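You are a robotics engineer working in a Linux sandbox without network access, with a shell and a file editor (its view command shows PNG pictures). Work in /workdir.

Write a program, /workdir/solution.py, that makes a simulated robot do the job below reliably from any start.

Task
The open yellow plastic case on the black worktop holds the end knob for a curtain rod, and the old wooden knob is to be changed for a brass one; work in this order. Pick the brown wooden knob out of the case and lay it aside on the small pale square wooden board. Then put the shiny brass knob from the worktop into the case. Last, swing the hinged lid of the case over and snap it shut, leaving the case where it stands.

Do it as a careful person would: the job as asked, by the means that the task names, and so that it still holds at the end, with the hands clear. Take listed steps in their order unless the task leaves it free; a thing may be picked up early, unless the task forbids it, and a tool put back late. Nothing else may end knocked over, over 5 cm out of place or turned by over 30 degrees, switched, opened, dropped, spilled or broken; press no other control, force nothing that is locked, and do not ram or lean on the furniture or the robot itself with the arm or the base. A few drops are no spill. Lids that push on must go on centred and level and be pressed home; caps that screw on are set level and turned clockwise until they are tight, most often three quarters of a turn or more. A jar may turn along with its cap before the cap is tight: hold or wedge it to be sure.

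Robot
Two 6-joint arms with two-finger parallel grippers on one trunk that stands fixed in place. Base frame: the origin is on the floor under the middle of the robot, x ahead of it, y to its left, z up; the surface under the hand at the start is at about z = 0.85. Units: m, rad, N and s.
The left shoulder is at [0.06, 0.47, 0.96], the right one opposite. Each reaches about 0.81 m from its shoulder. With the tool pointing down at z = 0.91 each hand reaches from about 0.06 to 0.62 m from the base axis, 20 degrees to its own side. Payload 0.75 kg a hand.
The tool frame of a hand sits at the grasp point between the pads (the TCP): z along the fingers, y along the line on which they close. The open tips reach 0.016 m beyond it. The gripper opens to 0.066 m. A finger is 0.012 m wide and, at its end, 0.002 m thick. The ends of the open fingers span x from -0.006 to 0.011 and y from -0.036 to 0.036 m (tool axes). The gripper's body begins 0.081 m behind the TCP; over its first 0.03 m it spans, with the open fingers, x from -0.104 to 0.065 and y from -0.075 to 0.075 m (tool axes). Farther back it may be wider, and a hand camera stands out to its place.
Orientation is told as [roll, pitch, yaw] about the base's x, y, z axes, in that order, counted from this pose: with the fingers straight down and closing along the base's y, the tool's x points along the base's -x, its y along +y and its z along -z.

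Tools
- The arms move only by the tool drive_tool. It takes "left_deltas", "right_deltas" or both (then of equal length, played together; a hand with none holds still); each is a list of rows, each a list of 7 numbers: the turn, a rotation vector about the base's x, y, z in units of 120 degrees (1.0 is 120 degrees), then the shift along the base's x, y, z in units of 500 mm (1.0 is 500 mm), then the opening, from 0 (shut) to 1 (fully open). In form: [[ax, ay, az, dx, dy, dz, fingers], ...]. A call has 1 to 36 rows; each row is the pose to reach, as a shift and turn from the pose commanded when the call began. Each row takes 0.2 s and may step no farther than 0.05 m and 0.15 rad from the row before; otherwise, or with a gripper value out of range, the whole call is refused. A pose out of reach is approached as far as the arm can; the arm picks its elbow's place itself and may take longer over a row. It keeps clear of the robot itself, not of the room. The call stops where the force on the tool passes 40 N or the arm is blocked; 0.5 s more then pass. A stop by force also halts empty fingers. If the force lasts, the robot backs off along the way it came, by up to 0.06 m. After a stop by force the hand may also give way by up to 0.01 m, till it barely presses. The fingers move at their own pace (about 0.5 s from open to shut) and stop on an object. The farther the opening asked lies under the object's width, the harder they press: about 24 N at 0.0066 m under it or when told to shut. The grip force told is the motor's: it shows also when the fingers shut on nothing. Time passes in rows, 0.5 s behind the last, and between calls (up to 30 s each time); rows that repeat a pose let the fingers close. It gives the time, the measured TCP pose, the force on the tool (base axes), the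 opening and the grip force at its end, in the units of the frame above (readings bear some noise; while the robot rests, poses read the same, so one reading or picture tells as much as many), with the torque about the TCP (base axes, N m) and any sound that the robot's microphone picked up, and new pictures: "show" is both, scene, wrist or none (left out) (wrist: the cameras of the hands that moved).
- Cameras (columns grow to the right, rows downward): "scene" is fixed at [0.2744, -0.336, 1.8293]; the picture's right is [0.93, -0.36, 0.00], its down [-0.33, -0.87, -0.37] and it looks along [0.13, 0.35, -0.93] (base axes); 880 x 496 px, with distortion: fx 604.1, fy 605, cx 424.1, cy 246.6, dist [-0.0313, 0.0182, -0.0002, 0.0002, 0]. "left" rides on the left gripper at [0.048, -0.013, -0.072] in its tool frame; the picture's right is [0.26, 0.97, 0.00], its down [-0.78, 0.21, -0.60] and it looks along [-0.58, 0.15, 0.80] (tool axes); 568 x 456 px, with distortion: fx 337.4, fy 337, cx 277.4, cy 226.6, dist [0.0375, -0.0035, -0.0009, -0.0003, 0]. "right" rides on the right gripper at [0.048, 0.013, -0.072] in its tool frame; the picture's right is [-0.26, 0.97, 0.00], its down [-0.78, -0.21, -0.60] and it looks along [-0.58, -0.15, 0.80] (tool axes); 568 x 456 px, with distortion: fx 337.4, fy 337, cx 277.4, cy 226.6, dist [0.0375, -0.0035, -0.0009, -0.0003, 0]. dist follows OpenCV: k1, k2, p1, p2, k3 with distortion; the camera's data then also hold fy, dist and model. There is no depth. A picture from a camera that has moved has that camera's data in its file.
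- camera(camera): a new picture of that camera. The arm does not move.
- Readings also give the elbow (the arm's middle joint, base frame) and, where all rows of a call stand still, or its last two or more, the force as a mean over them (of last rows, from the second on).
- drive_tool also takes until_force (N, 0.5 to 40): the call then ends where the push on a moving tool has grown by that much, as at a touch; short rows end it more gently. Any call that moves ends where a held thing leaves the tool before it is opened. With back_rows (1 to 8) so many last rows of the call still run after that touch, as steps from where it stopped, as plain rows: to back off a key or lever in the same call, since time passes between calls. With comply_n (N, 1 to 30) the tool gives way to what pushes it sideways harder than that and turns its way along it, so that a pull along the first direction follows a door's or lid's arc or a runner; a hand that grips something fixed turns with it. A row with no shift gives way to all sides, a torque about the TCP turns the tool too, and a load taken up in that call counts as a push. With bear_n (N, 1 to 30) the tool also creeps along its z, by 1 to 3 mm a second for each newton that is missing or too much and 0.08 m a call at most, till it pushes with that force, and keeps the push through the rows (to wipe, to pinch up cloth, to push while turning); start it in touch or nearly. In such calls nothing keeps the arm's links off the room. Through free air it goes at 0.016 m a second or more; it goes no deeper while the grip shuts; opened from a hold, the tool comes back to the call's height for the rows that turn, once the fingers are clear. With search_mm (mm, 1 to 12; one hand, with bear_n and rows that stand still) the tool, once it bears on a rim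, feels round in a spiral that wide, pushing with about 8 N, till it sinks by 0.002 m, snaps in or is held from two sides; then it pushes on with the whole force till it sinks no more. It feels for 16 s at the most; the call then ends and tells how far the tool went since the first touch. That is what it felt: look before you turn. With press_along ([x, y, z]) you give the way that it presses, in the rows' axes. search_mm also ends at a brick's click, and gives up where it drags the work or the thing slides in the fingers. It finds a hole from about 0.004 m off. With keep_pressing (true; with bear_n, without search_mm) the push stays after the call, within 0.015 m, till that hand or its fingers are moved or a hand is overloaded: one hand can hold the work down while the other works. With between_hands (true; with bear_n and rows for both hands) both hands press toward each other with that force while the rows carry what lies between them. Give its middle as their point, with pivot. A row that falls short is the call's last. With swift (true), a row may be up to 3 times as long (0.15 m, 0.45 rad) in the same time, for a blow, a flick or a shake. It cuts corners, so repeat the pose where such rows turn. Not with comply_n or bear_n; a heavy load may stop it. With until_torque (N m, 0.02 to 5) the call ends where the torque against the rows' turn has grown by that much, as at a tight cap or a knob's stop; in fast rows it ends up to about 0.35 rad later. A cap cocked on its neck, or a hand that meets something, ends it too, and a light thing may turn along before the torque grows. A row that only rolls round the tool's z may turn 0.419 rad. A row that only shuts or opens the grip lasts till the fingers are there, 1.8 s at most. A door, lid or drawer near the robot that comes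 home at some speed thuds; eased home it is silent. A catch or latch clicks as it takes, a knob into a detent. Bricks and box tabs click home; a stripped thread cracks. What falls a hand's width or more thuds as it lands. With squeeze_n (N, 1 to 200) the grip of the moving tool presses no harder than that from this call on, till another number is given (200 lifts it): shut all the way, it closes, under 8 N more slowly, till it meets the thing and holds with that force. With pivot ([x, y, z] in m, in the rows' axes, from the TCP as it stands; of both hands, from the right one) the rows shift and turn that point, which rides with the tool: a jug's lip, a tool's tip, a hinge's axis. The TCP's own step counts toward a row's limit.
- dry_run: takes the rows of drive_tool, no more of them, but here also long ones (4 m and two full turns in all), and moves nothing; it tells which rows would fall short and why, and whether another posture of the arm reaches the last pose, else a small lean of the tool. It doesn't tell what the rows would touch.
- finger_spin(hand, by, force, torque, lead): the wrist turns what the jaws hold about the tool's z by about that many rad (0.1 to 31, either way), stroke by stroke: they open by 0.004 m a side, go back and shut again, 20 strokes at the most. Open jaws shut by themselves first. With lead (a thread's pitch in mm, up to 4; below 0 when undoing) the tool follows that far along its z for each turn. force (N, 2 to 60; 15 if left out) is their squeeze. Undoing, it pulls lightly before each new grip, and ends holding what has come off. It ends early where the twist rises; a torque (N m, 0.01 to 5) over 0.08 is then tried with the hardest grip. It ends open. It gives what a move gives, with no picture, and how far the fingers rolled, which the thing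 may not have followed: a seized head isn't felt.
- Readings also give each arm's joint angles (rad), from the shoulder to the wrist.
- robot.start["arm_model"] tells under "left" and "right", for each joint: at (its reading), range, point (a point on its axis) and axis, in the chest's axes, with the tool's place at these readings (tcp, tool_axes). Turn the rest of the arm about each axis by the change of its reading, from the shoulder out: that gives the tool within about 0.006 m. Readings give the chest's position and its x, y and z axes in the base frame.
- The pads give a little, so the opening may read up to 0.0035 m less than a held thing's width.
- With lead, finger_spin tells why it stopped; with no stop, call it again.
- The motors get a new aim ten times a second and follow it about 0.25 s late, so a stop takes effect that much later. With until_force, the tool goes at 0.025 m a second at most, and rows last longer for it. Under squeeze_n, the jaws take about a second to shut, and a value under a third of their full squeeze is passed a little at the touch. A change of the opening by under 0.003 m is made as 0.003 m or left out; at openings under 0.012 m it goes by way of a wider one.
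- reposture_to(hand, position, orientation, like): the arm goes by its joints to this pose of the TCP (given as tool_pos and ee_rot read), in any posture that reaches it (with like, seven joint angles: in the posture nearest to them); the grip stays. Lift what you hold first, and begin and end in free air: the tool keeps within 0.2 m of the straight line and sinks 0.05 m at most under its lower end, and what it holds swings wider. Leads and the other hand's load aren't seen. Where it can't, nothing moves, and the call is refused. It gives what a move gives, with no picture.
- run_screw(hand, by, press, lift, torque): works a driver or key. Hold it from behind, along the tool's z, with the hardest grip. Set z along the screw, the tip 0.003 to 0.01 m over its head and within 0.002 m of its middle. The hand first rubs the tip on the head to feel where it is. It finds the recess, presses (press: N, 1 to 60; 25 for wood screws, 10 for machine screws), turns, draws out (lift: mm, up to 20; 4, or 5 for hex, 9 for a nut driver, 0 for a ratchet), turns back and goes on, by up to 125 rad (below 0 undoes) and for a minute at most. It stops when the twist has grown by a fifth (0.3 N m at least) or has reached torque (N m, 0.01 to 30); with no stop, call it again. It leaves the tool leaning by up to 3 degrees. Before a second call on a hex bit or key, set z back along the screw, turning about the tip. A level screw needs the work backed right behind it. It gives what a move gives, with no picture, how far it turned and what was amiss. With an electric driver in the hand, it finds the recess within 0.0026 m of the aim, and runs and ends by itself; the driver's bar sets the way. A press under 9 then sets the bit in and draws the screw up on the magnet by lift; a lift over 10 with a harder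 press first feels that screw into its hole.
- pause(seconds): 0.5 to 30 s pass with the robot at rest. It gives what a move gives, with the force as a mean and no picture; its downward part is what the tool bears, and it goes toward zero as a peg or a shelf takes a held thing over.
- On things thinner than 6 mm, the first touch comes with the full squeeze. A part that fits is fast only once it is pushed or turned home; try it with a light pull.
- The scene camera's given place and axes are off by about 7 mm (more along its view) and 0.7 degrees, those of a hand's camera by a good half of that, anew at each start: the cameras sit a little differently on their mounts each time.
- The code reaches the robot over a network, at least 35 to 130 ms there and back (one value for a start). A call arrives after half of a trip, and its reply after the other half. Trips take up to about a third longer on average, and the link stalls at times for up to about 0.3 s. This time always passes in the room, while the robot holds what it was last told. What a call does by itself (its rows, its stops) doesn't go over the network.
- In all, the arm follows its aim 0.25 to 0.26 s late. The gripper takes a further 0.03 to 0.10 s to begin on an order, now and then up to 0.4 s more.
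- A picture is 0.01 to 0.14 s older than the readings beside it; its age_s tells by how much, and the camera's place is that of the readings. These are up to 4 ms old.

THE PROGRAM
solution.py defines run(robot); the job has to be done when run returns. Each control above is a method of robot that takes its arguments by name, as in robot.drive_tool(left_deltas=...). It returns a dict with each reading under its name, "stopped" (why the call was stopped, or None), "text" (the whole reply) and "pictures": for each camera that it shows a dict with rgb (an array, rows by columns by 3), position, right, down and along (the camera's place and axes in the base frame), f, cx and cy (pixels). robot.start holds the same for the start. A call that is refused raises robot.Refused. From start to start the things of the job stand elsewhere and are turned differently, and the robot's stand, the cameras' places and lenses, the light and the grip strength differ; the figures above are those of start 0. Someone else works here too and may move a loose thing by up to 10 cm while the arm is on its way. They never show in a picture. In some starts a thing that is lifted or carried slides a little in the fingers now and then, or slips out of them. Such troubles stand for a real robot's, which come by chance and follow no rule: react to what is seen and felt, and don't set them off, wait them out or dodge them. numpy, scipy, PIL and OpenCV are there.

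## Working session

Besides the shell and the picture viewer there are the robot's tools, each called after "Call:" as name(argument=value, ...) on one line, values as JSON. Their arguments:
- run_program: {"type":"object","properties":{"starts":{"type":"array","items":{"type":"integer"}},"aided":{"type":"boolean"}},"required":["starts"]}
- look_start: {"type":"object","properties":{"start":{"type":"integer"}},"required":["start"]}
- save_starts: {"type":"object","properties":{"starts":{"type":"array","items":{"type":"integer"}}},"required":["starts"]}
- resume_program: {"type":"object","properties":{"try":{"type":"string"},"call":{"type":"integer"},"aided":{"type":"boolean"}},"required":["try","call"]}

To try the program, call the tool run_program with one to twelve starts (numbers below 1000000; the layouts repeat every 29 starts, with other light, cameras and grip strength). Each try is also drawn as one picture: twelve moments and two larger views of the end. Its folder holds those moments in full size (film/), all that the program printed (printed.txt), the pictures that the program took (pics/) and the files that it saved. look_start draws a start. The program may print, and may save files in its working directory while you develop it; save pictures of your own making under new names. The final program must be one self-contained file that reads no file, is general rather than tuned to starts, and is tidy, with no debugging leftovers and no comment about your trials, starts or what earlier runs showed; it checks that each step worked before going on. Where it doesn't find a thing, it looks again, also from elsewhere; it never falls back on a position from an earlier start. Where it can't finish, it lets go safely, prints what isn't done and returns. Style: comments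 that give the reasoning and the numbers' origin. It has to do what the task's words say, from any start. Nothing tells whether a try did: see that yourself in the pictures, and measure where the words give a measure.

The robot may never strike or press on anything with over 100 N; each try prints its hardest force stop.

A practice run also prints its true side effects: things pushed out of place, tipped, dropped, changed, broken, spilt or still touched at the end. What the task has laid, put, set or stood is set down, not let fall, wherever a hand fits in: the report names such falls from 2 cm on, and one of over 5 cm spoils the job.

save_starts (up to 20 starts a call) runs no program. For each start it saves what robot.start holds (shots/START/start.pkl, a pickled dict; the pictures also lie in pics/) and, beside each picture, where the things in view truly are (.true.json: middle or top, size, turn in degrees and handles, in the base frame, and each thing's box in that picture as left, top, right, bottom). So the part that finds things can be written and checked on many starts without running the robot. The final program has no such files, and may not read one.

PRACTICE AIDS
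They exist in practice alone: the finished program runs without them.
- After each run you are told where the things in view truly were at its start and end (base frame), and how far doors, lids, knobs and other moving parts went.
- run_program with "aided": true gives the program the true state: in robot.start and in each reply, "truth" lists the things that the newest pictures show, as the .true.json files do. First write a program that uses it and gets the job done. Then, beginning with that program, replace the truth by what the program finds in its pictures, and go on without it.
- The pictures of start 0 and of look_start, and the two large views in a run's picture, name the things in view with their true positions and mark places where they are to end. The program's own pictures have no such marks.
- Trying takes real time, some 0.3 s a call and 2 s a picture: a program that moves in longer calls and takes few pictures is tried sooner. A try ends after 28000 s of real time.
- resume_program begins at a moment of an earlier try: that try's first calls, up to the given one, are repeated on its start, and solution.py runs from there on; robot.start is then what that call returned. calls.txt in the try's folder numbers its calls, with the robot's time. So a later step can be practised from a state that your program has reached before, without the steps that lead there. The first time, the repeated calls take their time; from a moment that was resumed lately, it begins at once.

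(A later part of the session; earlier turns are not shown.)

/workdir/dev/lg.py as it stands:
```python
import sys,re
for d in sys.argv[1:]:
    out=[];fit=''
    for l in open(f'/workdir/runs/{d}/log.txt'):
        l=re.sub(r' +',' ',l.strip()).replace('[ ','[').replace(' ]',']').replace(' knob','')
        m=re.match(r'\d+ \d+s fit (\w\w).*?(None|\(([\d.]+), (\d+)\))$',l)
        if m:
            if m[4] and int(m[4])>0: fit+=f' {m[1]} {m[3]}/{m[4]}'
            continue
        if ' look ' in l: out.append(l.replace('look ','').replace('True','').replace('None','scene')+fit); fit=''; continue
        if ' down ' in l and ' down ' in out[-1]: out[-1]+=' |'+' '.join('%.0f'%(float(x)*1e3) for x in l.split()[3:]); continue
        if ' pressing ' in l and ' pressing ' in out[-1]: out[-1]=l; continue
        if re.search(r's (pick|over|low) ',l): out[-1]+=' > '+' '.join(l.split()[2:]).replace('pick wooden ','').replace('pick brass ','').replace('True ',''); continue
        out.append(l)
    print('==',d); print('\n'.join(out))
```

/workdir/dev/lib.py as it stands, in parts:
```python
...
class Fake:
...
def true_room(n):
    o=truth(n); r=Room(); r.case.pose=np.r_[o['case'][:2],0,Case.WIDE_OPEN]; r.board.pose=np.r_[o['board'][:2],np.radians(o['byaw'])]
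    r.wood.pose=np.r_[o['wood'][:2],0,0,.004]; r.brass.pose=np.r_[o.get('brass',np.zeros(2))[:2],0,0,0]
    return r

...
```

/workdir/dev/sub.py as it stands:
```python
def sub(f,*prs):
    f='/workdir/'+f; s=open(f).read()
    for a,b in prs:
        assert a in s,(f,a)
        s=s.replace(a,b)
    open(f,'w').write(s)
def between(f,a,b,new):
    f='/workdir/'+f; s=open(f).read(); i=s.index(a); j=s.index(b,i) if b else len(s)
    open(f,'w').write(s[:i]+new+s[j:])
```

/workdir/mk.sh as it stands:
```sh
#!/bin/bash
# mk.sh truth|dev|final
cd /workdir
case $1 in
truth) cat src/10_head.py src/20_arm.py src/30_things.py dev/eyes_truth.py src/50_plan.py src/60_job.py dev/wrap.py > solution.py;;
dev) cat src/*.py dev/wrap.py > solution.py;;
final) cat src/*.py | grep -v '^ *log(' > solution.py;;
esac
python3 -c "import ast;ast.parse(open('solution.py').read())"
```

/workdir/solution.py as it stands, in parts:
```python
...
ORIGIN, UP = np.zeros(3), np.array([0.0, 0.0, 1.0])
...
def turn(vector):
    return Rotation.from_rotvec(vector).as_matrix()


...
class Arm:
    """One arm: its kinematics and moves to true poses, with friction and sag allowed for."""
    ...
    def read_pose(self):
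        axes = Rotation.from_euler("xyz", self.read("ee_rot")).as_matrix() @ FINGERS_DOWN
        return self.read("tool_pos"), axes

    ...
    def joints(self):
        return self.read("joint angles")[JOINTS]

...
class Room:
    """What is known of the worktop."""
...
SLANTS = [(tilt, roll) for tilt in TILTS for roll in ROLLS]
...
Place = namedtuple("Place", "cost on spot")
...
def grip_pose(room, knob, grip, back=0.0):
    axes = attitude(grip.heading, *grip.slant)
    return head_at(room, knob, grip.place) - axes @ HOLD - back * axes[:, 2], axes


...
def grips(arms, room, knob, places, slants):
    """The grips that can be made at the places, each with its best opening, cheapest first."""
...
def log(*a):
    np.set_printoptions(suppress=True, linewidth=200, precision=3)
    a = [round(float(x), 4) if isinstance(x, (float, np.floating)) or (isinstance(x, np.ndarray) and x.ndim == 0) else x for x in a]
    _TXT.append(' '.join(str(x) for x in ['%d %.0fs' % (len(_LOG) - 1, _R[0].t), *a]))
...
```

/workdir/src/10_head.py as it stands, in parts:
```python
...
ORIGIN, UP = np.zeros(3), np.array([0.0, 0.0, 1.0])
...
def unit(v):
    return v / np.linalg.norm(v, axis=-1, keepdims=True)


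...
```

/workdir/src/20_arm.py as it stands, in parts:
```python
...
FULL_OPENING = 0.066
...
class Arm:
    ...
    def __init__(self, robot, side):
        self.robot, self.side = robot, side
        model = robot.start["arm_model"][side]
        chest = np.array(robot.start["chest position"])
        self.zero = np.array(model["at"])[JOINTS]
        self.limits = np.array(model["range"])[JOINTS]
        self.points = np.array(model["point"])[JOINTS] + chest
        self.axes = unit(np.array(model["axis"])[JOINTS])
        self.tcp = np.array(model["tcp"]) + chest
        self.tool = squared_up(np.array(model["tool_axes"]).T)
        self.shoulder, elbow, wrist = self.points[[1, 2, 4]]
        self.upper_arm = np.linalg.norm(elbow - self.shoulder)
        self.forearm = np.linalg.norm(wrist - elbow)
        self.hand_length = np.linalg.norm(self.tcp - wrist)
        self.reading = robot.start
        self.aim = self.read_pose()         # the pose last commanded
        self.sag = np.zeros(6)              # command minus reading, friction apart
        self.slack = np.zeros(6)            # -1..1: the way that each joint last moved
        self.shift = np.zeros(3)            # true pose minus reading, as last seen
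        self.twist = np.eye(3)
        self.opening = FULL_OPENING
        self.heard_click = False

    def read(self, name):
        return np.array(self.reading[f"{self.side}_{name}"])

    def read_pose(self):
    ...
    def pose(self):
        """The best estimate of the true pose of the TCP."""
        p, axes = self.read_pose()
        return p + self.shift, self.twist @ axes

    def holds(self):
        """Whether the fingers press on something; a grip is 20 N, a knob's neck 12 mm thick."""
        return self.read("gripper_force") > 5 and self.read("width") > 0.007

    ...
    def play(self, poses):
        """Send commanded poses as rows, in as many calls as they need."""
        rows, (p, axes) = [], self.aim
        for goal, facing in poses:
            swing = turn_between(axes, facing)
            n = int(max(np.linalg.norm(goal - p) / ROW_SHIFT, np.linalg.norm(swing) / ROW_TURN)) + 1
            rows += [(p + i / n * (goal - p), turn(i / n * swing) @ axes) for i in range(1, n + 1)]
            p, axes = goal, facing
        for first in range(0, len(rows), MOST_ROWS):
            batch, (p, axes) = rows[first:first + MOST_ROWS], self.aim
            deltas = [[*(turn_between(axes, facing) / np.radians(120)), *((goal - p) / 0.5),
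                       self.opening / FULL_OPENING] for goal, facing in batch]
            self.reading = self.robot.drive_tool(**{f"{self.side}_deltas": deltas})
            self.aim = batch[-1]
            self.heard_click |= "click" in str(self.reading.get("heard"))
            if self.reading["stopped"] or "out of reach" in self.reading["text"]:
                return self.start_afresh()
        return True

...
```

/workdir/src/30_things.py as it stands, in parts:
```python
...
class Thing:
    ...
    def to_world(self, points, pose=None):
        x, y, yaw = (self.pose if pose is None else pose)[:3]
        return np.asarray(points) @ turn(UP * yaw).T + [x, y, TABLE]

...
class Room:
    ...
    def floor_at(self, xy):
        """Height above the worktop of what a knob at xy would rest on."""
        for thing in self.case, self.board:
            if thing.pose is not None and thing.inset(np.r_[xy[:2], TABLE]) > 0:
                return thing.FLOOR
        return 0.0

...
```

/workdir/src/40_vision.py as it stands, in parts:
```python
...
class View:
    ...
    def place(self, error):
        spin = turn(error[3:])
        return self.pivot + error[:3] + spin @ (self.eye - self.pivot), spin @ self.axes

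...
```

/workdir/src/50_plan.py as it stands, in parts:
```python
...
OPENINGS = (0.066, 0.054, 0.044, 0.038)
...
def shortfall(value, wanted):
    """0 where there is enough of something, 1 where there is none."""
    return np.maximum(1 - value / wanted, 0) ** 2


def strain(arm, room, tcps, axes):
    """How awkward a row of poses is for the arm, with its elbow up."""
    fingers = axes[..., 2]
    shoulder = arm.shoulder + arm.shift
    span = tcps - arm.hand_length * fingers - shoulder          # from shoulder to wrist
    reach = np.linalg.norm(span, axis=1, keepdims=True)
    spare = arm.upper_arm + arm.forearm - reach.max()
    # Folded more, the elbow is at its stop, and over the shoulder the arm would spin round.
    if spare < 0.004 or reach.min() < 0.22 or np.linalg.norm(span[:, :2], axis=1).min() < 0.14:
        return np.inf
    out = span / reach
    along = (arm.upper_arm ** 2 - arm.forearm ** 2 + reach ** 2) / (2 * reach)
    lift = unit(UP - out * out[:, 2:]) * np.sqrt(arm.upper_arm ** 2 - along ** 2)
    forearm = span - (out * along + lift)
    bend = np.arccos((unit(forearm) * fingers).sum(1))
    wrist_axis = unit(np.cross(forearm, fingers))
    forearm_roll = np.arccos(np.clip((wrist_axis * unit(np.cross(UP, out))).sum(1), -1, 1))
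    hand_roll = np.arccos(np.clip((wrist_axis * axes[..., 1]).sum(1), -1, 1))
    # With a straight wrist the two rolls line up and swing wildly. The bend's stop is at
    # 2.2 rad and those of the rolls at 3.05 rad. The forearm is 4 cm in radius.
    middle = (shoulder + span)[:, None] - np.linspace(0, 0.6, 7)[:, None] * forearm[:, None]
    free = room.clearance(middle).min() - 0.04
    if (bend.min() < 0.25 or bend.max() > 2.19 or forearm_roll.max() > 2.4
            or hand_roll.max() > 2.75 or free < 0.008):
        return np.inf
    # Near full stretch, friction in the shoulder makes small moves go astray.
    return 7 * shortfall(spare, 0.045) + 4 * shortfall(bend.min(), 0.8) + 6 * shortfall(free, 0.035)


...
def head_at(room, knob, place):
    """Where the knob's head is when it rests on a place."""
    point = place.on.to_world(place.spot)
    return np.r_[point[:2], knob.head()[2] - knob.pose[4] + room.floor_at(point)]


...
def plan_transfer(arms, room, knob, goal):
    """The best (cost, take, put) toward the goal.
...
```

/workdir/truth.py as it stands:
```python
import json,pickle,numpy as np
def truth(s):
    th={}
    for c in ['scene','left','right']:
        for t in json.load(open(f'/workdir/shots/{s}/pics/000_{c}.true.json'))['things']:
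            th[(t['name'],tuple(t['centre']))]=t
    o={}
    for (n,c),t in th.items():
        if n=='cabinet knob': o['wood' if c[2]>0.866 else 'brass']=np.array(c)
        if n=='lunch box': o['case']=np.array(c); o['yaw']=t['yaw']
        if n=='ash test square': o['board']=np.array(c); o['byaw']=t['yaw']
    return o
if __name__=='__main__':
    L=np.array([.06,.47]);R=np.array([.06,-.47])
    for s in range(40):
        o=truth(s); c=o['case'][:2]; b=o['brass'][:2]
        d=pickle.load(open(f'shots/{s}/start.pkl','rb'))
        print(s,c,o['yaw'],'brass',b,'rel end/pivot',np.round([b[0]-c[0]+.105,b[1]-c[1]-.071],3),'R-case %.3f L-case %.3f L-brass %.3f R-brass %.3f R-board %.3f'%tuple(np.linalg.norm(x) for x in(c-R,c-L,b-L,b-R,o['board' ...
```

```bash
cd /workdir; cp /tmp/final_021.py solution.py; python3 dev/lg.py 022_start373 | head -14; python3 - <<'E'
import pickle,numpy as np,glob
L=pickle.load(open('/workdir/runs/022_start373/log.pkl','rb'))
for i in range(6,22):
    n,k,o=L[i]
    if n=='drive_tool': print(i,o['time'],o['right_tool_pos'],o['right_force'],o['right_joint angles'],o['right_width'])
# largest force readings in all logged runs, with elbow angle
R=[]
for f in glob.glob('/workdir/runs/01[3-9]*/log.pkl')+glob.glob('/workdir/runs/02*/log.pkl'):
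    for i,(n,k,o) in enumerate(pickle.load(open(f,'rb'))):
        if n=='drive_tool':
            s='left' if 'left_deltas' in k else 'right'
            R.append((round(np.linalg.norm(o[s+'_force']),1),f.split('/')[3],i,s,o[s+'_tool_pos'],o[s+'_joint angles'][3],o['stopped']))
R.sort(key=lambda r:-r[0])
for r in R[:25]: print(r)
E
```

```text
== 022_start373
3 7s scene yellow case  ye 0.94/110 pa 0.96/78
4 7s scene pale board  ye 0.93/108 pa 0.96/78
5 7s scene wooden  ye 0.94/109 pa 0.96/78 wo 0.87/30
5 7s plan wooden [0.499 0.04 0. 0. 0.004] right [69. 32. 0. 97.] 0.066 0.066 pale board [-0. 0. 0.]
7 18s right wooden  ye 0.86/136 wo 0.91/75 > [-11. -0.9 105.9] [0.5 0.042 0. 0. 0.004] [-1.1 -3.2 7.] [3.6 -1. -1.6]
9 20s right follow wo 0.95/75 > [-0.3 -2.6 50.6] [0.5 0.042 0. 0. 0.004] [-0.8 -1.8 5.3] [3.7 -0.9 -1.6]
11 22s right follow wo 0.95/81 > [-1.8 0.7 21.5] [0.5 0.042 0. 0. 0.004] [-0.6 -2.2 5.5] [3.8 -0.9 -1.7]
13 24s right follow wo 0.91/81 > [-1.3 -0. 0.7] [0.5 0.042 0. 0. 0.004] [-0.8 -2.9 5.2] [3.9 -0.8 -1.6]
14 26s width 0.0281
18 33s right pale board  ye 0.75/36 pa 0.97/38 > over pale board 0.0194 [0.307 -0.205 0.671] [1.6 -4. 3.4] [3.7 -1.3 -2.5]
20 35s right pale board  ye 0.94/8 pa 0.98/53 > low [1.3 -4.1 2.8] [2.9 -1.7 -3.1]
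22 38s down 0.0026 0.0015 |2 5
27 44s right wooden  ye 0.83/50 pa 0.97/54 wo 0.84/75
6 17.5 [0.4785, -0.0189, 0.9575] [-19.7, -18.6, -4.4] [0.742, 0.654, 0.0, 1.018, 0.297, 1.033, -0.565] 0.0661
8 19.6 [0.4888, 0.0189, 0.9195] [-4.0, -5.1, 1.5] [0.789, 0.85, 0.0, 0.78, 0.229, 1.075, -0.515] 0.0661
10 21.6 [0.4966, 0.0313, 0.8938] [-23.6, -25.5, -2.5] [0.796, 0.953, 0.0, 0.667, 0.223, 1.084, -0.506] 0.0661
12 23.6 [0.5001, 0.043, 0.8766] [-25.0, -27.0, -1.3] [0.806, 1.04, 0.0, 0.557, 0.213, 1.1, -0.489] 0.0661
14 26.0 [0.5008, 0.0434, 0.8768] [-13.8, -15.5, 1.1] [0.806, 1.04, 0.0, 0.557, 0.211, 1.096, -0.489] 0.0281
15 28.2 [0.4874, 0.0099, 0.9347] [20.3, 20.1, -0.8] [0.78, 0.794, 0.0, 0.836, 0.234, 1.068, -0.522] 0.0281
16 29.4 [0.4857, 0.0062, 0.9441] [13.2, 13.6, -4.1] [0.777, 0.775, 0.0, 0.836, 0.232, 1.091, -0.524] 0.0281
17 33.4 [0.3131, -0.2407, 0.9693] [12.0, 9.2, -1.0] [0.463, -0.113, 0.0, 2.098, 0.557, 1.065, -1.51] 0.0281
19 35.4 [0.3061, -0.2177, 0.9099] [4.2, -0.6, 6.9] [0.539, 0.023, 0.0, 2.162, 0.618, 0.892, -1.562] 0.0281
21 37.5 [0.3054, -0.2007, 0.8923] [2.4, 1.9, 6.3] [0.571, 0.094, 0.0, 2.152, 0.675, 0.848, -1.614] 0.0281
(np.float64(36.8), '022_start373', 12, 'right', [0.5001, 0.043, 0.8766], 0.557, None)
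(np.float64(35.4), '016_start93', 12, 'right', [0.5011, 0.0459, 0.8839], 0.651, None)
(np.float64(34.8), '022_start373', 10, 'right', [0.4966, 0.0313, 0.8938], 0.667, None)
(np.float64(34.0), '014_start86', 12, 'right', [0.5441, 0.0504, 0.88], 0.726, None)
(np.float64(33.6), '016_start93', 14, 'right', [0.5018, 0.0466, 0.8838], 0.639, None)
(np.float64(33.2), '018_start93', 10, 'right', [0.4969, 0.0364, 0.9005], 0.75, None)
(np.float64(32.8), '018_start93', 29, 'right', [0.489, 0.0178, 0.884], 0.794, None)
(np.float64(32.7), '014_start86', 14, 'right', [0.5438, 0.0508, 0.8805], 0.719, None)
(np.float64(32.2), '016_start92', 49, 'left', [0.4364, -0.0053, 0.9573], 0.798, None)
(np.float64(32.1), '015_start72', 45, 'right', [0.3656, 0.1027, 0.8775], 0.894, None)
(np.float64(31.9), '014_start86', 118, 'left', [0.543, 0.0125, 0.9824], 0.771, None)
(np.float64(31.7), '018_start93', 15, 'right', [0.4897, 0.0151, 0.937], 0.841, None)
(np.float64(31.6), '016_start93', 15, 'right', [0.4888, 0.0123, 0.9443], 0.862, None)
(np.float64(31.4), '015_start133', 24, 'right', [0.3218, -0.327, 0.8917], 2.391, None)
(np.float64(31.4), '018_start93', 31, 'right', [0.4886, 0.0181, 0.8841], 0.787, None)
(np.float64(31.2), '017_start97', 66, 'left', [0.421, -0.0102, 0.946], 0.866, None)
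(np.float64(31.0), '014_start104', 102, 'right', [0.4984, -0.089, 0.9856], 0.918, None)
(np.float64(31.0), '015_start80', 67, 'left', [0.4937, 0.0157, 0.9561], 1.018, None)
(np.float64(30.8), '015_start76', 88, 'right', [0.5399, -0.0843, 1.0959], 0.614, None)
(np.float64(30.8), '018_start93', 20, 'right', [0.4845, 0.0008, 0.9642], 0.895, None)
(np.float64(30.7), '016_start93', 10, 'right', [0.4962, 0.0344, 0.8996], 0.768, None)
(np.float64(30.7), '014_start86', 10, 'right', [0.5373, 0.0394, 0.8945], 0.838, None)
(np.float64(30.6), '016_start90', 75, 'right', [0.4968, -0.0456, 0.9818], 0.913, None)
(np.float64(30.5), '013_start75', 101, 'right', [0.5034, -0.1035, 1.0042], 0.937, None)
(np.float64(30.5), '017_start88', 29, 'right', [0.4168, -0.0509, 0.9874], 0.976, None)
```

```bash
cd /workdir; cat > /tmp/f.py <<'E'
import pickle,numpy as np,glob,sys,importlib.util
sp=importlib.util.spec_from_file_location('sol','/workdir/solution.py'); S=importlib.util.module_from_spec(sp); sp.loader.exec_module(S)
class Rb: pass
R=[]
for f in sorted(glob.glob('/workdir/runs/01[3-9]*/log.pkl')+glob.glob('/workdir/runs/02*/log.pkl')):
    L=pickle.load(open(f,'rb')); rb=Rb(); rb.start=L[0][2]; A={s:S.Arm(rb,s) for s in('left','right')}
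    for i,(n,k,o) in enumerate(L):
        if n=='drive_tool':
            s='left' if 'left_deltas' in k else 'right'; a=A[s]; a.reading=o
            p,ax=a.read_pose(); span=p-a.hand_length*ax[:,2]-a.shoulder
            R.append((a.upper_arm+a.forearm-np.linalg.norm(span),np.linalg.norm(o[s+'_force']),a.joints()[2],f.split('/')[3],i,s,p))
print(a.upper_arm,a.forearm)
sp=np.array([r[0] for r in R]); F=np.array([r[1] for r in R]); q=np.array([r[2] for r in R])
for lo,hi in zip([0,.005,.01,.015,.02,.025,.03,.04,.05,.06,.08,.1,.15,.2,.3],[.005,.01,.015,.02,.025,.03,.04,.05,.06,.08,.1,.15,.2,.3,.5]):
    m=(sp>=lo)&(sp<hi)
    if m.any(): print(lo,hi,m.sum(),'q',q[m].mean().round(2),'F',np.percentile(F[m],[50,80,95,100]).round(1))
by={}
for r in R: by.setdefault(r[3],[]).append(r)
for k,v in by.items():
    m=min(v,key=lambda r:r[0]); x=max(v,key=lambda r:r[1])
    print(k,'min spare %.3f at %d %s %s'%(m[0],m[4],m[5],m[6]),'| maxF %.1f spare %.3f'%(x[1],x[0]))
E
python3 /tmp/f.py
```

```text
0.30587915914622227 0.2999626143371871
0.005 0.01 1 q 0.56 F [20.8 20.8 20.8 20.8]
0.01 0.015 2 q 0.59 F [33.8 35.6 36.5 36.8]
0.015 0.02 15 q 0.67 F [14.8 30.4 35.  35.4]
0.02 0.025 21 q 0.74 F [17.1 30.7 33.2 34. ]
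0.025 0.03 41 q 0.8 F [15.9 27.9 31.4 32.8]
0.03 0.04 187 q 0.89 F [20.5 27.4 30.1 32.1]
0.04 0.05 333 q 0.97 F [18.8 26.4 28.8 30.5]
0.05 0.06 323 q 1.05 F [19.1 25.6 27.8 31. ]
0.06 0.08 244 q 1.15 F [20.2 23.7 26.4 28.9]
0.08 0.1 115 q 1.3 F [18.  20.7 22.4 27.4]
0.1 0.15 232 q 1.48 F [13.9 17.7 19.6 22.3]
0.15 0.2 572 q 1.8 F [ 8.7 13.1 15.5 19.5]
0.2 0.3 507 q 2.04 F [10.8 13.7 16.5 27.4]
0.3 0.5 161 q 2.43 F [ 8.9 11.8 21.2 31.4]
013_start29 min spare 0.044 at 6 right [ 0.4892 -0.0804  0.9674] | maxF 26.3 spare 0.050
013_start41 min spare 0.050 at 14 right [ 0.4976 -0.0411  0.8844] | maxF 26.4 spare 0.063
013_start49 min spare 0.038 at 22 right [ 0.5579 -0.0628  0.8806] | maxF 26.1 spare 0.042
013_start57 min spare 0.024 at 16 left [0.5542 0.0488 0.8873] | maxF 27.8 spare 0.042
013_start75 min spare 0.036 at 96 right [ 0.5016 -0.0908  0.9928] | maxF 30.5 spare 0.041
014_start104 min spare 0.039 at 102 right [ 0.4984 -0.089   0.9856] | maxF 31.0 spare 0.039
014_start86 min spare 0.021 at 14 right [0.5438 0.0508 0.8805] | maxF 34.0 spare 0.021
015_start133 min spare 0.043 at 69 right [0.3295 0.0844 0.8764] | maxF 31.4 spare 0.330
015_start65 min spare 0.029 at 15 right [0.5049 0.043  0.8898] | maxF 30.3 spare 0.030
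015_start66 min spare 0.030 at 96 left [5.386e-01 9.000e-04 9.892e-01] | maxF 27.4 spare 0.038
015_start72 min spare 0.034 at 40 right [0.3676 0.1064 0.8768] | maxF 32.1 spare 0.037
015_start76 min spare 0.013 at 88 right [ 0.5399 -0.0843  1.0959] | maxF 30.8 spare 0.013
015_start80 min spare 0.034 at 53 left [0.4566 0.0466 0.9744] | maxF 31.0 spare 0.051
016_start88 min spare 0.019 at 54 left [ 0.5037 -0.0088  0.8834] | maxF 28.9 spare 0.064
016_start90 min spare 0.035 at 56 left [ 4.726e-01 -3.000e-04  8.926e-01] | maxF 30.6 spare 0.039
016_start91 min spare 0.038 at 16 right [ 0.506  -0.007   0.8917] | maxF 27.7 spare 0.044
016_start92 min spare 0.027 at 49 left [ 0.4364 -0.0053  0.9573] | maxF 32.2 spare 0.027
016_start93 min spare 0.015 at 14 right [0.5018 0.0466 0.8838] | maxF 35.4 spare 0.016
016_start96 min spare 0.028 at 88 right [ 0.4913 -0.1197  0.9826] | maxF 29.5 spare 0.031
016_start97 min spare 0.029 at 71 left [0.45   0.0749 1.1001] | maxF 27.8 spare 0.047
016_start98 min spare 0.039 at 57 left [4.828e-01 8.000e-04 8.852e-01] | maxF 29.9 spare 0.052
017_start65 min spare 0.030 at 16 right [0.5039 0.0417 0.888 ] | maxF 28.5 spare 0.038
017_start66 min spare 0.031 at 16 left [0.5464 0.0452 0.8841] | maxF 27.4 spare 0.223
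017_start88 min spare 0.039 at 14 right [0.4992 0.0013 0.8854] | maxF 30.5 spare 0.046
017_start97 min spare 0.031 at 70 left [ 0.4049 -0.0128  0.9676] | maxF 31.2 spare 0.034
018_start66 min spare 0.030 at 16 left [0.5471 0.0439 0.8832] | maxF 27.4 spare 0.031
018_start88 min spare 0.039 at 14 right [4.989e-01 6.000e-04 8.863e-01] | maxF 27.4 spare 0.039
018_start93 min spare 0.016 at 14 right [0.5003 0.0457 0.8829] | maxF 33.2 spare 0.023
018_start98 min spare 0.035 at 15 right [ 0.4275 -0.0381  0.9892] | maxF 29.8 spare 0.035
019_start133 min spare 0.045 at 130 right [ 0.5005 -0.1009  0.9989] | maxF 29.2 spare 0.049
019_start72 min spare 0.033 at 60 right [0.3696 0.1036 0.8793] | maxF 29.5 spare 0.043
019_start76 min spare 0.047 at 21 right [ 0.499  -0.3557  1.0829] | maxF 23.8 spare 0.077
019_start91 min spare 0.041 at 30 right [ 0.455  -0.0303  0.9776] | maxF 29.0 spare 0.043
020_start105 min spare 0.017 at 51 left [0.518  0.0077 0.8849] | maxF 27.5 spare 0.027
020_start108 min spare 0.025 at 77 right [ 0.5182 -0.0021  0.8827] | maxF 28.3 spare 0.038
020_start76 min spare 0.024 at 54 left [0.5183 0.0073 0.8817] | maxF 29.5 spare 0.031
020_start79 min spare 0.025 at 59 left [ 0.5119 -0.0057  0.8825] | maxF 30.2 spare 0.038
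020_start95 min spare 0.020 at 17 right [0.5501 0.0434 0.8798] | maxF 29.5 spare 0.020
020_start97 min spare 0.034 at 21 right [ 0.5434 -0.0249  0.8815] | maxF 29.4 spare 0.034
022_start373 min spare 0.010 at 14 right [0.5008 0.0434 0.8768] | maxF 36.8 spare 0.010
```

```bash
cd /workdir; python3 - <<'E'
import pickle,numpy as np
L=pickle.load(open('/workdir/runs/022_start373/log.pkl','rb'))
rows=np.array(L[15][1]['right_deltas']); np.set_printoptions(suppress=True,precision=4); print(rows[:,3:6]*500)
open('solution.py','w').write('''
import numpy as np
ROWS=np.array(%r)
def run(robot):
    s=robot.start; print({k:s[k] for k in s if k.startswith("right_")})
    def go(rows,name):
        o=robot.drive_tool(right_deltas=[list(r) for r in rows])
        print(name,len(rows),o["right_tool_pos"],o["right_force"],round(float(np.linalg.norm(o["right_force"])),1),o["right_joint angles"][3],o["stopped"])
        return o
    def slow(rows,k):
        full=np.vstack([np.zeros(7),rows]); t=np.arange(1,k*len(rows)+1)/k
        return np.array([np.interp(t,range(len(full)),c) for c in full.T]).T
    up=ROWS[:-1]; down=np.vstack([up[-2::-1],np.zeros(7)])-up[-1]
    for k in 4,3,2,1,1,1:
        if go(slow(up,k),"up x%%d"%%k)["stopped"]: return
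        if go(slow(down,4),"down")["stopped"]: return
''' % rows.tolist())
E
```

```text
[[  1.5798  -5.114   28.0159]
 [ -0.552  -10.5745  37.04  ]
 [ -2.7284 -16.0018  46.0254]
 [ -4.9028 -21.4231  55.0109]
 [ -7.2319 -26.9626  63.9052]
 [-10.1603 -32.9659  72.4521]
 [-12.567  -38.551   81.3045]
 [-12.567  -38.551   81.3045]]
```

Call:
resume_program(try="021_start373", call=16)

```text
start 373: the program ran to its end; ended at 27 s after 1 calls; force stops 1, the hardest at 40 N; side effects: knob is still touched; picture: runs/023_start373/film.png
truly, at the start (base frame, m): cabinet knob middle [0.5, 0.05, 0.868], turned -90.0 degrees; ash test square middle [0.308, -0.197, 0.856], turned 39.0 degrees; cabinet knob middle [0.313, 0.271, 0.864], turned -75.0 degrees; lunch box middle [0.5, 0.05, 0.871], turned 0.0 degrees; lunch box lid middle [0.5, 0.162, 0.96], turned to 105.0 degrees (shut 0.0, open 105.0); timber moisture meter switch middle [0.546, 0.295, 0.885], turned to -0.0 degrees (shut 0.0, open 50.0); timber moisture meter middle [0.576, 0.295, 0.863], turned 0.0 degrees
truly, at the end (base frame, m): cabinet knob middle [0.5, 0.047, 0.869], turned -90.0 degrees; ash test square middle [0.308, -0.197, 0.856], turned 39.0 degrees; cabinet knob middle [0.313, 0.271, 0.864], turned -75.0 degrees; lunch box middle [0.5, 0.05, 0.872], turned 0.0 degrees; lunch box lid middle [0.5, 0.162, 0.96], turned to 105.0 degrees (shut 0.0, open 105.0); jig stop block middle [0.73, -0.05, 0.864], turned 0.0 degrees; timber moisture meter switch middle [0.546, 0.295, 0.885], turned to -0.0 degrees (shut 0.0, open 50.0); timber moisture meter middle [0.576, 0.295, 0.863], turned 0.0 degrees; driver pack release button middle [0.529, 0.398, 0.887],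 slid to -0.0 (shut 0.0, open 0.004); cordless tool battery pack middle [0.539, 0.454, 0.887], turned -90.0 degrees; worktop first top drawer middle [0.44, 0.391, 0.713], slid to 0.0 (shut 0.0, open 0.367); cordless screwdriver trigger middle [0.66, 0.413, 0.887], slid to -0.0 (shut 0.0, open 0.007); cordless screwdriver direction switch middle [0.72, 0.392, 0.923], turned to -0.0 degrees (shut 0.0, open 50.0); laser distance meter measure button middle [0.555, 0.59, 0.881], slid to -0.0 (shut 0.0, open 0.005); cordless screwdriver middle [0.656, 0.391, 0.887], turned -90.0 degrees; jig base plate middle [0.92, 0.12, 0.859], turned -90.0 degrees
truly, parts that move: lunch box lid turns from 0 (shut) to 105 (open) degrees: 105 at the start, 105 to 105 on the way, 105 at the end; timber moisture meter switch turns from 0 (shut) to 50 (open) degrees: -0 at the start, -0 to -0 on the way, -0 at the end; driver pack release button slides from 0 (shut) to 4 (open) mm: -0 at the start, -0 to -0 on the way, -0 at the end; laser distance meter measure button slides from 0 (shut) to 5 (open) mm: -0 at the start, -0 to -0 on the way, -0 at the end; worktop second top drawer slides from 0 (shut) to 367 (open) mm: 0 at the start, 0 to 0 on the way, 0 at the end; hot glue gun trigger slides from 0 (shut) to 14 (open) mm: -0 at the start, -0 to -0 on the way, -0 at the end; worktop first top drawer slides from 0 (shut) to 367 (open) mm: 0 at the start, 0 to 0 on the way, 0 at the end; cordless screwdriver trigger slides from 0 (shut) to 7 (open) mm: -0 at the start, -0 to -0 on the way, -0 at the end
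{'right_tool_pos': [0.5008, 0.0453, 0.8766], 'right_ee_rot': [-0.007, -0.494, 1.241], 'right_force': [-24.2, -25.0, 0.0], 'right_mean force': [-19.1, -20.03, 0.67], 'right_wrist_torque': [0.18, -0.34, -0.03], 'right_width': 0.0281, 'right_gripper_force': 27.2, 'right_joint angles': [0.806, 1.059, 0.0, 0.52, 0.216, 1.115, -0.485], 'right_elbow': [0.261, -0.2601, 1.055]}
up x4 28 [0.5003, 0.0421, 0.8772] [2.5, 2.3, 1.1] 3.6 0.567 stopped in row 6 (right hand): the force on the tool passed its limit at 40 N (the readings are from after the stop); the commanded pose is now the measured one
```

```bash
cd /workdir; cp /tmp/final_021.py solution.py; cat dev/lib.py | head -30; cat dev/p2.py | head -50; cat > /tmp/g.py <<'E'
import pickle,numpy as np,sys,importlib.util
sp=importlib.util.spec_from_file_location('sol','/workdir/solution.py'); S=importlib.util.module_from_spec(sp); sp.loader.exec_module(S)
globals().update(vars(S))
class Rb: pass
L=pickle.load(open('/workdir/runs/022_start373/log.pkl','rb')); rb=Rb(); rb.start=L[0][2]; a=Arm(rb,'right')
print(a.hand_length)
r=Room(); r.case.pose=np.array([.5,.042,0,1.83]); r.wood.pose=np.array([.5,.042,0,0,.004]); r.board.pose=np.array([.307,-.205,.67])
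G=grips([a,Arm(rb,'left')],r,r.wood,[Place(0.,r.wood,ORIGIN)],SLANTS)
tw=turn(np.radians([3.9,-.8,-1.6]))
for g in G[:25]:
    p,ax=grip_pose(r,r.wood,g); a=g.arm
    f=lambda p,z: a.upper_arm+a.forearm-np.linalg.norm(p-a.hand_length*z-a.shoulder)
    print(a.side,round(g.cost,2),np.degrees([g.heading,*g.slant]).round(),g.opening,round(f(p,ax[:,2]),4),round(f(p-[-.0008,-.003,.005],ax[:,2]@tw),4))
E
python3 /tmp/g.py
```

```text
import sys,glob,pickle,time; sys.path+=['/workdir','/workdir/dev']
import numpy as np
np.set_printoptions(precision=3,suppress=True,linewidth=200)
exec(compile(''.join(open(f).read() for f in sorted(glob.glob('/workdir/src/*.py'))),'/workdir/solution_cat.py','exec'))
open('/workdir/solution_cat.py','w').write(''.join(open(f).read() for f in sorted(glob.glob('/workdir/src/*.py'))))
from truth import truth
class Fake:
    def __init__(s,n): s.start=pickle.load(open(f'/workdir/shots/{n}/start.pkl','rb'))
def true_room(n):
    o=truth(n); r=Room(); r.case.pose=np.r_[o['case'][:2],0,Case.WIDE_OPEN]; r.board.pose=np.r_[o['board'][:2],np.radians(o['byaw'])]
    r.wood.pose=np.r_[o['wood'][:2],0,0,.004]; r.brass.pose=np.r_[o.get('brass',np.zeros(2))[:2],0,0,0]
    return r

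LOGS=[]
def log(*a): LOGS.append(a)
def fits():
    o=' '.join('%s %s'%(a[1][:2],'%.2f/%d'%a[2] if a[2] else '-') for a in LOGS if a[0]=='    fit'); LOGS.clear(); return o
def draw(view,fit,gamma=.75):
    im=(255*(view.picture['rgb'][...,::-1]/255.)**gamma).astype(np.uint8).copy()
    cs,_=cv2.findContours(view.clear,cv2.RETR_LIST,cv2.CHAIN_APPROX_NONE); cv2.drawContours(im,cs,-1,(160,80,0),1)
    if fit is not None:
        eye,ax=view.place(fit.state[:6])
        for t,sl in fit.slots.items():
            P,_=outline(t.bodies(fit.state[sl]),eye,4/view.focus)
            for q in view.project(P,fit.state[:6]): 
                if abs(q).max()<2000: cv2.circle(im,tuple(q.round().astype(int)),1 if isinstance(view,HandView) else 0,(0,0,255) if not isinstance(t,Knob) else (255,255,0),-1)
    return im
def montage(ims,out='/tmp/z.jpg',n=None,W=1704):
    ims=list(ims); n=n or (3 if len(ims)<=9 else 4 if len(ims)<=16 else 5 if len(ims)<=25 else 6)
    while len(ims)%n: ims.append(ims[0]*0)
from lib import *
from multiprocessing import Pool
from collections import Counter
def one(a):
    n,dx,dy=a; r=true_room(n); rob=Fake(n); arms=[Arm(rob,'left'),Arm(rob,'right')]
    r.wood.pose[:2]=r.case.pose[:2]+[dx,dy]
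    c,t,p=plan_transfer(arms,r,r.wood,r.board)
    return '  ---  ' if t is None else '%2.0f%s%2.0f%s%d'%(t.cost,t.arm.side[0],np.degrees(t.slant[0]),'s' if p.place.on is r.case else ' ',OPENINGS.index(t.opening))
if __name__=='__main__':
    C={}
    for n in range(29):
        try: C.setdefault(tuple(true_room(n).case.pose[:2].round(2).tolist()),[]).append(n)
        except Exception: pass
    print(C)
    X=[-.08,-.06,.0,.04,.055,.07,.08]; Y=[.044,.03,.015,0,-.015,-.03,-.044]
    with Pool(2) as P:
      for n in map(int,sys.argv[1:]):
        o=P.map(one,[(n,x,y) for y in Y for x in X]); print(n,true_room(n).case.pose[:2],X)
        for j,y in enumerate(Y): print('%6.3f'%y,' | '.join(o[j*7:j*7+7]))
0.19971802622697832
left 0.93 [-4. 26.  0.] 0.066 0.0463 0.0548
left 1.06 [ 6. 32.  0.] 0.054 0.0464 0.054
left 1.2 [ 6. 26.  0.] 0.066 0.0346 0.0429
left 1.46 [-4. 20.  0.] 0.066 0.0309 0.04
left 1.91 [ 6. 36.  0.] 0.054 0.0538 0.0608
left 2.2 [-44.  20.  15.] 0.066 0.047 0.0557
left 2.33 [-14.  20.   0.] 0.066 0.0382 0.0474
left 2.34 [-4. 32.  0.] 0.066 0.0609 0.0688
left 2.48 [-54.  20.  15.] 0.066 0.0555 0.0646
right 2.51 [89. 44.  0.] 0.066 0.0276 0.0136
left 2.54 [-34.  26.  15.] 0.066 0.0571 0.0654
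right 2.57 [39. 32.  0.] 0.044 0.0277 0.015
left 2.61 [16. 36.  0.] 0.044 0.0353 0.0421
left 2.61 [16. 32.  0.] 0.054 0.03 0.0374
left 2.66 [ 36.  26. -15.] 0.066 0.0409 0.0487
right 2.69 [29. 36.  0.] 0.038 0.0342 0.0225
right 2.72 [69. 32.  0.] 0.066 0.0222 0.0081
right 2.74 [39. 36.  0.] 0.038 0.0406 0.0282
left 2.74 [-34.  20.  15.] 0.066 0.0363 0.0448
left 2.74 [ 36.  32. -15.] 0.066 0.0402 0.0472
right 2.75 [59. 32.  0.] 0.066 0.0277 0.014
left 2.77 [-24.  26.  15.] 0.054 0.0438 0.0517
right 2.83 [79. 36.  0.] 0.066 0.0241 0.0099
right 2.86 [49. 32.  0.] 0.054 0.0296 0.0164
left 2.89 [-74.  10.  15.] 0.066 0.0343 0.0438
```

```bash
cd /workdir; cp -r src /tmp/src_bak_021; cat > /tmp/e.py <<'E'
import sys; sys.path.insert(0,'dev')
from sub import sub
sub('src/20_arm.py' if 'def holds' in open('src/20_arm.py').read() else 'src/10_head.py',
('''        self.opening = FULL_OPENING
        self.heard_click = False
''','''        self.opening = FULL_OPENING
        self.heard_click = False
        # Reach to keep in reserve. The joints' friction reads as 34 N at 20 mm from full
        # stretch and as 40 N, which stops a move, at 8 mm; after such a stop more is kept.
        self.reserve = 0.022
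'''),
('''            if self.reading["stopped"] or "out of reach" in self.reading["text"]:
''','''            self.reserve += 0.01 * ("force" in str(self.reading["stopped"]))
            if self.reading["stopped"] or "out of reach" in self.reading["text"]:
'''))
sub('src/50_plan.py',
('''    spare = arm.upper_arm + arm.forearm - reach.max()
''','''    # To undo the hand's twist, the joints may have to take the wrist 15 mm farther out.
    twisted = np.linalg.norm(tcps - arm.hand_length * fingers @ arm.twist - shoulder, axis=1)
    spare = arm.upper_arm + arm.forearm - max(reach.max(), twisted.max())
'''),
('''    return 7 * shortfall(spare, 0.045) + 4 * shortfall(bend.min(), 0.8) + 6 * shortfall(free, 0.035)
''','''    return (7 * shortfall(spare, 0.045) + 12 * shortfall(spare, arm.reserve)
            + 4 * shortfall(bend.min(), 0.8) + 6 * shortfall(free, 0.035))
'''))
E
python3 /tmp/e.py; ls shots | sort -n | tr '\n' ' '; cat > dev/p3.py <<'E'
# plans on all layouts with no twist and with the twist that hurts reach most
from lib import *
from multiprocessing import Pool
def spare(r,k,g):
    p,ax=grip_pose(r,k,g); a=g.arm
    return 1000*(a.upper_arm+a.forearm-np.linalg.norm(p-a.hand_length*ax[:,2]@a.twist-a.shoulder-a.shift))
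def one(n):
    out=[]
    for deg in 0,5:
        r=true_room(n); rob=Fake(n); arms=[Arm(rob,'left'),Arm(rob,'right')]
        for a in arms:
            o=unit((r.case.to_world(ORIGIN)-a.shoulder)*[1,1,0]); a.twist=turn(np.cross(o,UP)*np.radians(deg))
        for k,goal in (r.wood,r.board),(r.brass,r.case):
            if not k.pose[:2].any(): out.append('      (hidden)     '); continue
            c,t,p=plan_transfer(arms,r,k,goal)
            out.append('  ---  ' if t is None else '%4.1f %s%3.0f%s o%d %3.0f %3.0f'%(c,t.arm.side[0],np.degrees(t.slant[0]),' ' if p.place.on is goal and r.floor_at(head_at(r,k,p.place))==goal.FLOOR else 's',OPENINGS.index(t.opening),spare(r,k,t),spare(r,k,p)))
            k.pose[:2]=goal.pose[:2]; k.pose[4]=goal.FLOOR
    return '%2d %s '%(n,r.case.pose[:2].round(2))+' | '.join(out)
if __name__=='__main__':
    with Pool(2) as P:
        for l in P.imap(one,range(29)): print(l,flush=True)
E
time python3 dev/p3.py
```

```text
0 1 2 3 4 5 6 7 8 9 10 11 12 13 14 15 16 17 18 19 20 21 22 23 24 25 26 27 28 29 30 31 32 33 34 35 36 37 38 39 43 46 57 65 72 75 86 94 101 104 115 133 144 162 173 200 201 202 203 204 205 206 207 208 209 210 211 212 213 214 215 216 217 218 219 221 222 223 224 225  0 [ 0.5  -0.05]  1.9 r 20  o0  49 227 |  6.7 l 10s o0 170 109 |  2.1 r 26  o0  45 219 |  7.0 l 10s o0 153  92
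 1 [0.5 0. ]  2.5 r 26  o0  34 210 |  6.5 l 36  o0 231  25 |  3.4 r 32  o0  37 209 |  7.4 l 40  o0 225  40
 2 [0.5 0. ]  2.8 r 32  o0  44 307 |  2.3 r 26  o0  79  34 |  3.6 r 32  o0  37 292 |  3.0 r 26  o0  63  35
 3 [0.5 0. ]  2.7 r 32  o0  44 267 |  6.1 l 36  o0 247  25 |  3.5 r 32  o0  37 252 |  7.1 l 40  o0 239  40
 4 [0.5 0. ]  2.4 r 26  o0  38 165 |  2.8 r 32  o0  37  44 |  3.3 r 32  o0  37 155 |  4.1 r 36  o0  35  39
 5 [0.5 0. ]  2.5 r 26  o0  38 209 |  6.8 l 36  o0 225  38 |  3.4 r 32  o0  37 194 |  7.4 l 40  o0 219  40
 6 [0.5  0.05]  5.2 r 36  o3  34 167 |  3.3 l 26  o0 288  40 |  7.4 r 44  o0  24 170 |  3.7 l 32  o0 284  36
 7 [0.5  0.05]  5.4 r 36  o3  34 218 |  5.2 l 32  o0 225  52 |  7.5 r 44  o0  24 217 |  5.3 l 36  o0 265  45
 8 [0.55 0.05]  9.2 l 32s o0  30  55 |  5.0 l 32  o0 208  41 | 11.0 l 36s o0  24  49 |  5.9 l 36  o0 202  34
 9 [ 0.5 -0.1]  2.1 r 20  o0  82 323 |  6.8 l 10s o0 158  67 |  2.1 r 20  o0  65 307 |  6.7 l 10s o0 140 104
10 [0.5 0. ]  2.6 r 26  o0  34 244 |  6.2 l 36  o0 297  25 |  3.4 r 32  o0  37 228 |  7.2 l 40  o0 289  40
11 [0.5 0. ]  2.8 r 32  o0  44 318 |  6.3 l 36  o0 337  25 |  3.6 r 32  o0  37 303 |  7.3 l 40  o0 328  40
12 [ 0.5  -0.05]  2.2 r 20  o0  49 304 |  6.9 l 10s o0 160 109 |  2.4 r 26  o0  52 302 |  7.1 l 10s o0 139 145
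13 [0.5 0. ]  2.5 r 26  o0  38 185 |  7.0 l 32  o0 218  40 |  3.3 r 32  o0  37 184 |  7.6 l 40  o0 208  40
14 [0.5 0. ]  2.8 r 32  o0  44 337 |  6.8 r 44  o1  51  58 |  3.7 r 32  o0  37 323 |  7.0 r 44  o1  38  44
15 [ 0.5  -0.05]  2.0 r 20  o0  44 282 |  2.1 r 26  o0  57  69 |  2.2 r 26  o0  45 270 |  2.2 r 26  o0  41  52
16 [0.5 0. ]  2.8 r 26  o0  38 287 |  6.8 l 36  o0 245  25 |  3.6 r 32  o0  37 282 |  7.8 l 40  o0 240  40
17 [ 0.5  -0.05]  2.2 r 20  o0  49 334 | 10.9 l 56s o0 180 256 |  2.4 r 26  o0  45 322 | 11.0 l 56s o0 169 245
18 [0.55 0.  ]  5.0 r 36  o3  37 268 |  8.3 l 44  o0 311  28 |  6.7 r 36  o3  21 253 | 10.8 l 48  o0 327  22
19 [0.5 0. ]  2.8 r 26  o0  34 298 |  6.3 l 36  o0 304  25 |  3.6 r 32  o0  37 295 |  7.2 l 40  o0 296  40
20 [ 0.5  -0.05]  1.8 r 20  o0  53 181 |  6.8 l 10s o0 157 109 |  2.1 r 26  o0  52 174 |  7.0 l 10s o0 140  92
21 [0.55 0.  ]  4.9 r 36  o3  37 203 |  5.1 r 36  o0  36  37 |  6.7 r 36  o3  21 188 |  6.6 r 40  o0  32  40
22 [0.5  0.05]  3.0 l 26  o0  52  38 |  3.0 l 26  o0 270  40 |  3.4 l 32  o1  37  43 |  3.4 l 32  o0 266  37
23 [0.5 0. ]  2.7 r 32  o0  44 298 |  2.3 r 26  o0  62  39 |  3.6 r 32  o0  37 282 |  3.0 r 26  o0  46  35
24 [ 0.5  -0.05]  1.9 r 20  o0  49 232 |  4.1 r 40  o0  36  66 |  2.1 r 26  o0  45 224 |  5.5 r 40  o0  25  52
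25 [0.5  0.05]  5.5 r 36  o3  34 286 |  3.1 l 26  o0 315  40 |  7.6 r 44  o0  24 285 |  3.6 l 32  o0 310  37
26 [ 0.5  -0.05]  2.1 r 20  o0  49 302 |  6.7 l 10s o0 177 109 |  2.3 r 26  o0  45 290 |  7.0 l 10s o0 160  92
27 [0.5 0. ]  2.8 r 26  o0  38 314 |  6.3 l 36  o0 253  25 |  3.7 r 32  o0  37 312 |  7.2 l 40  o0 228  40
28 [0.55 0.05]  9.2 l 32s o0  30  56 | 13.9 l 60s o0 255 326 | 11.0 l 36s o0  24  49 | 15.1 l 60s o0 245 316
real	7m44.326s
user	14m50.234s
sys	0m3.100s
```

```bash
cd /workdir; ./mk.sh dev; python3 -c "print([(s,s%29) for s in [373,441,442,443,453,456]])"
```

```text
[(373, 25), (441, 6), (442, 7), (443, 8), (453, 18), (456, 21)]
```

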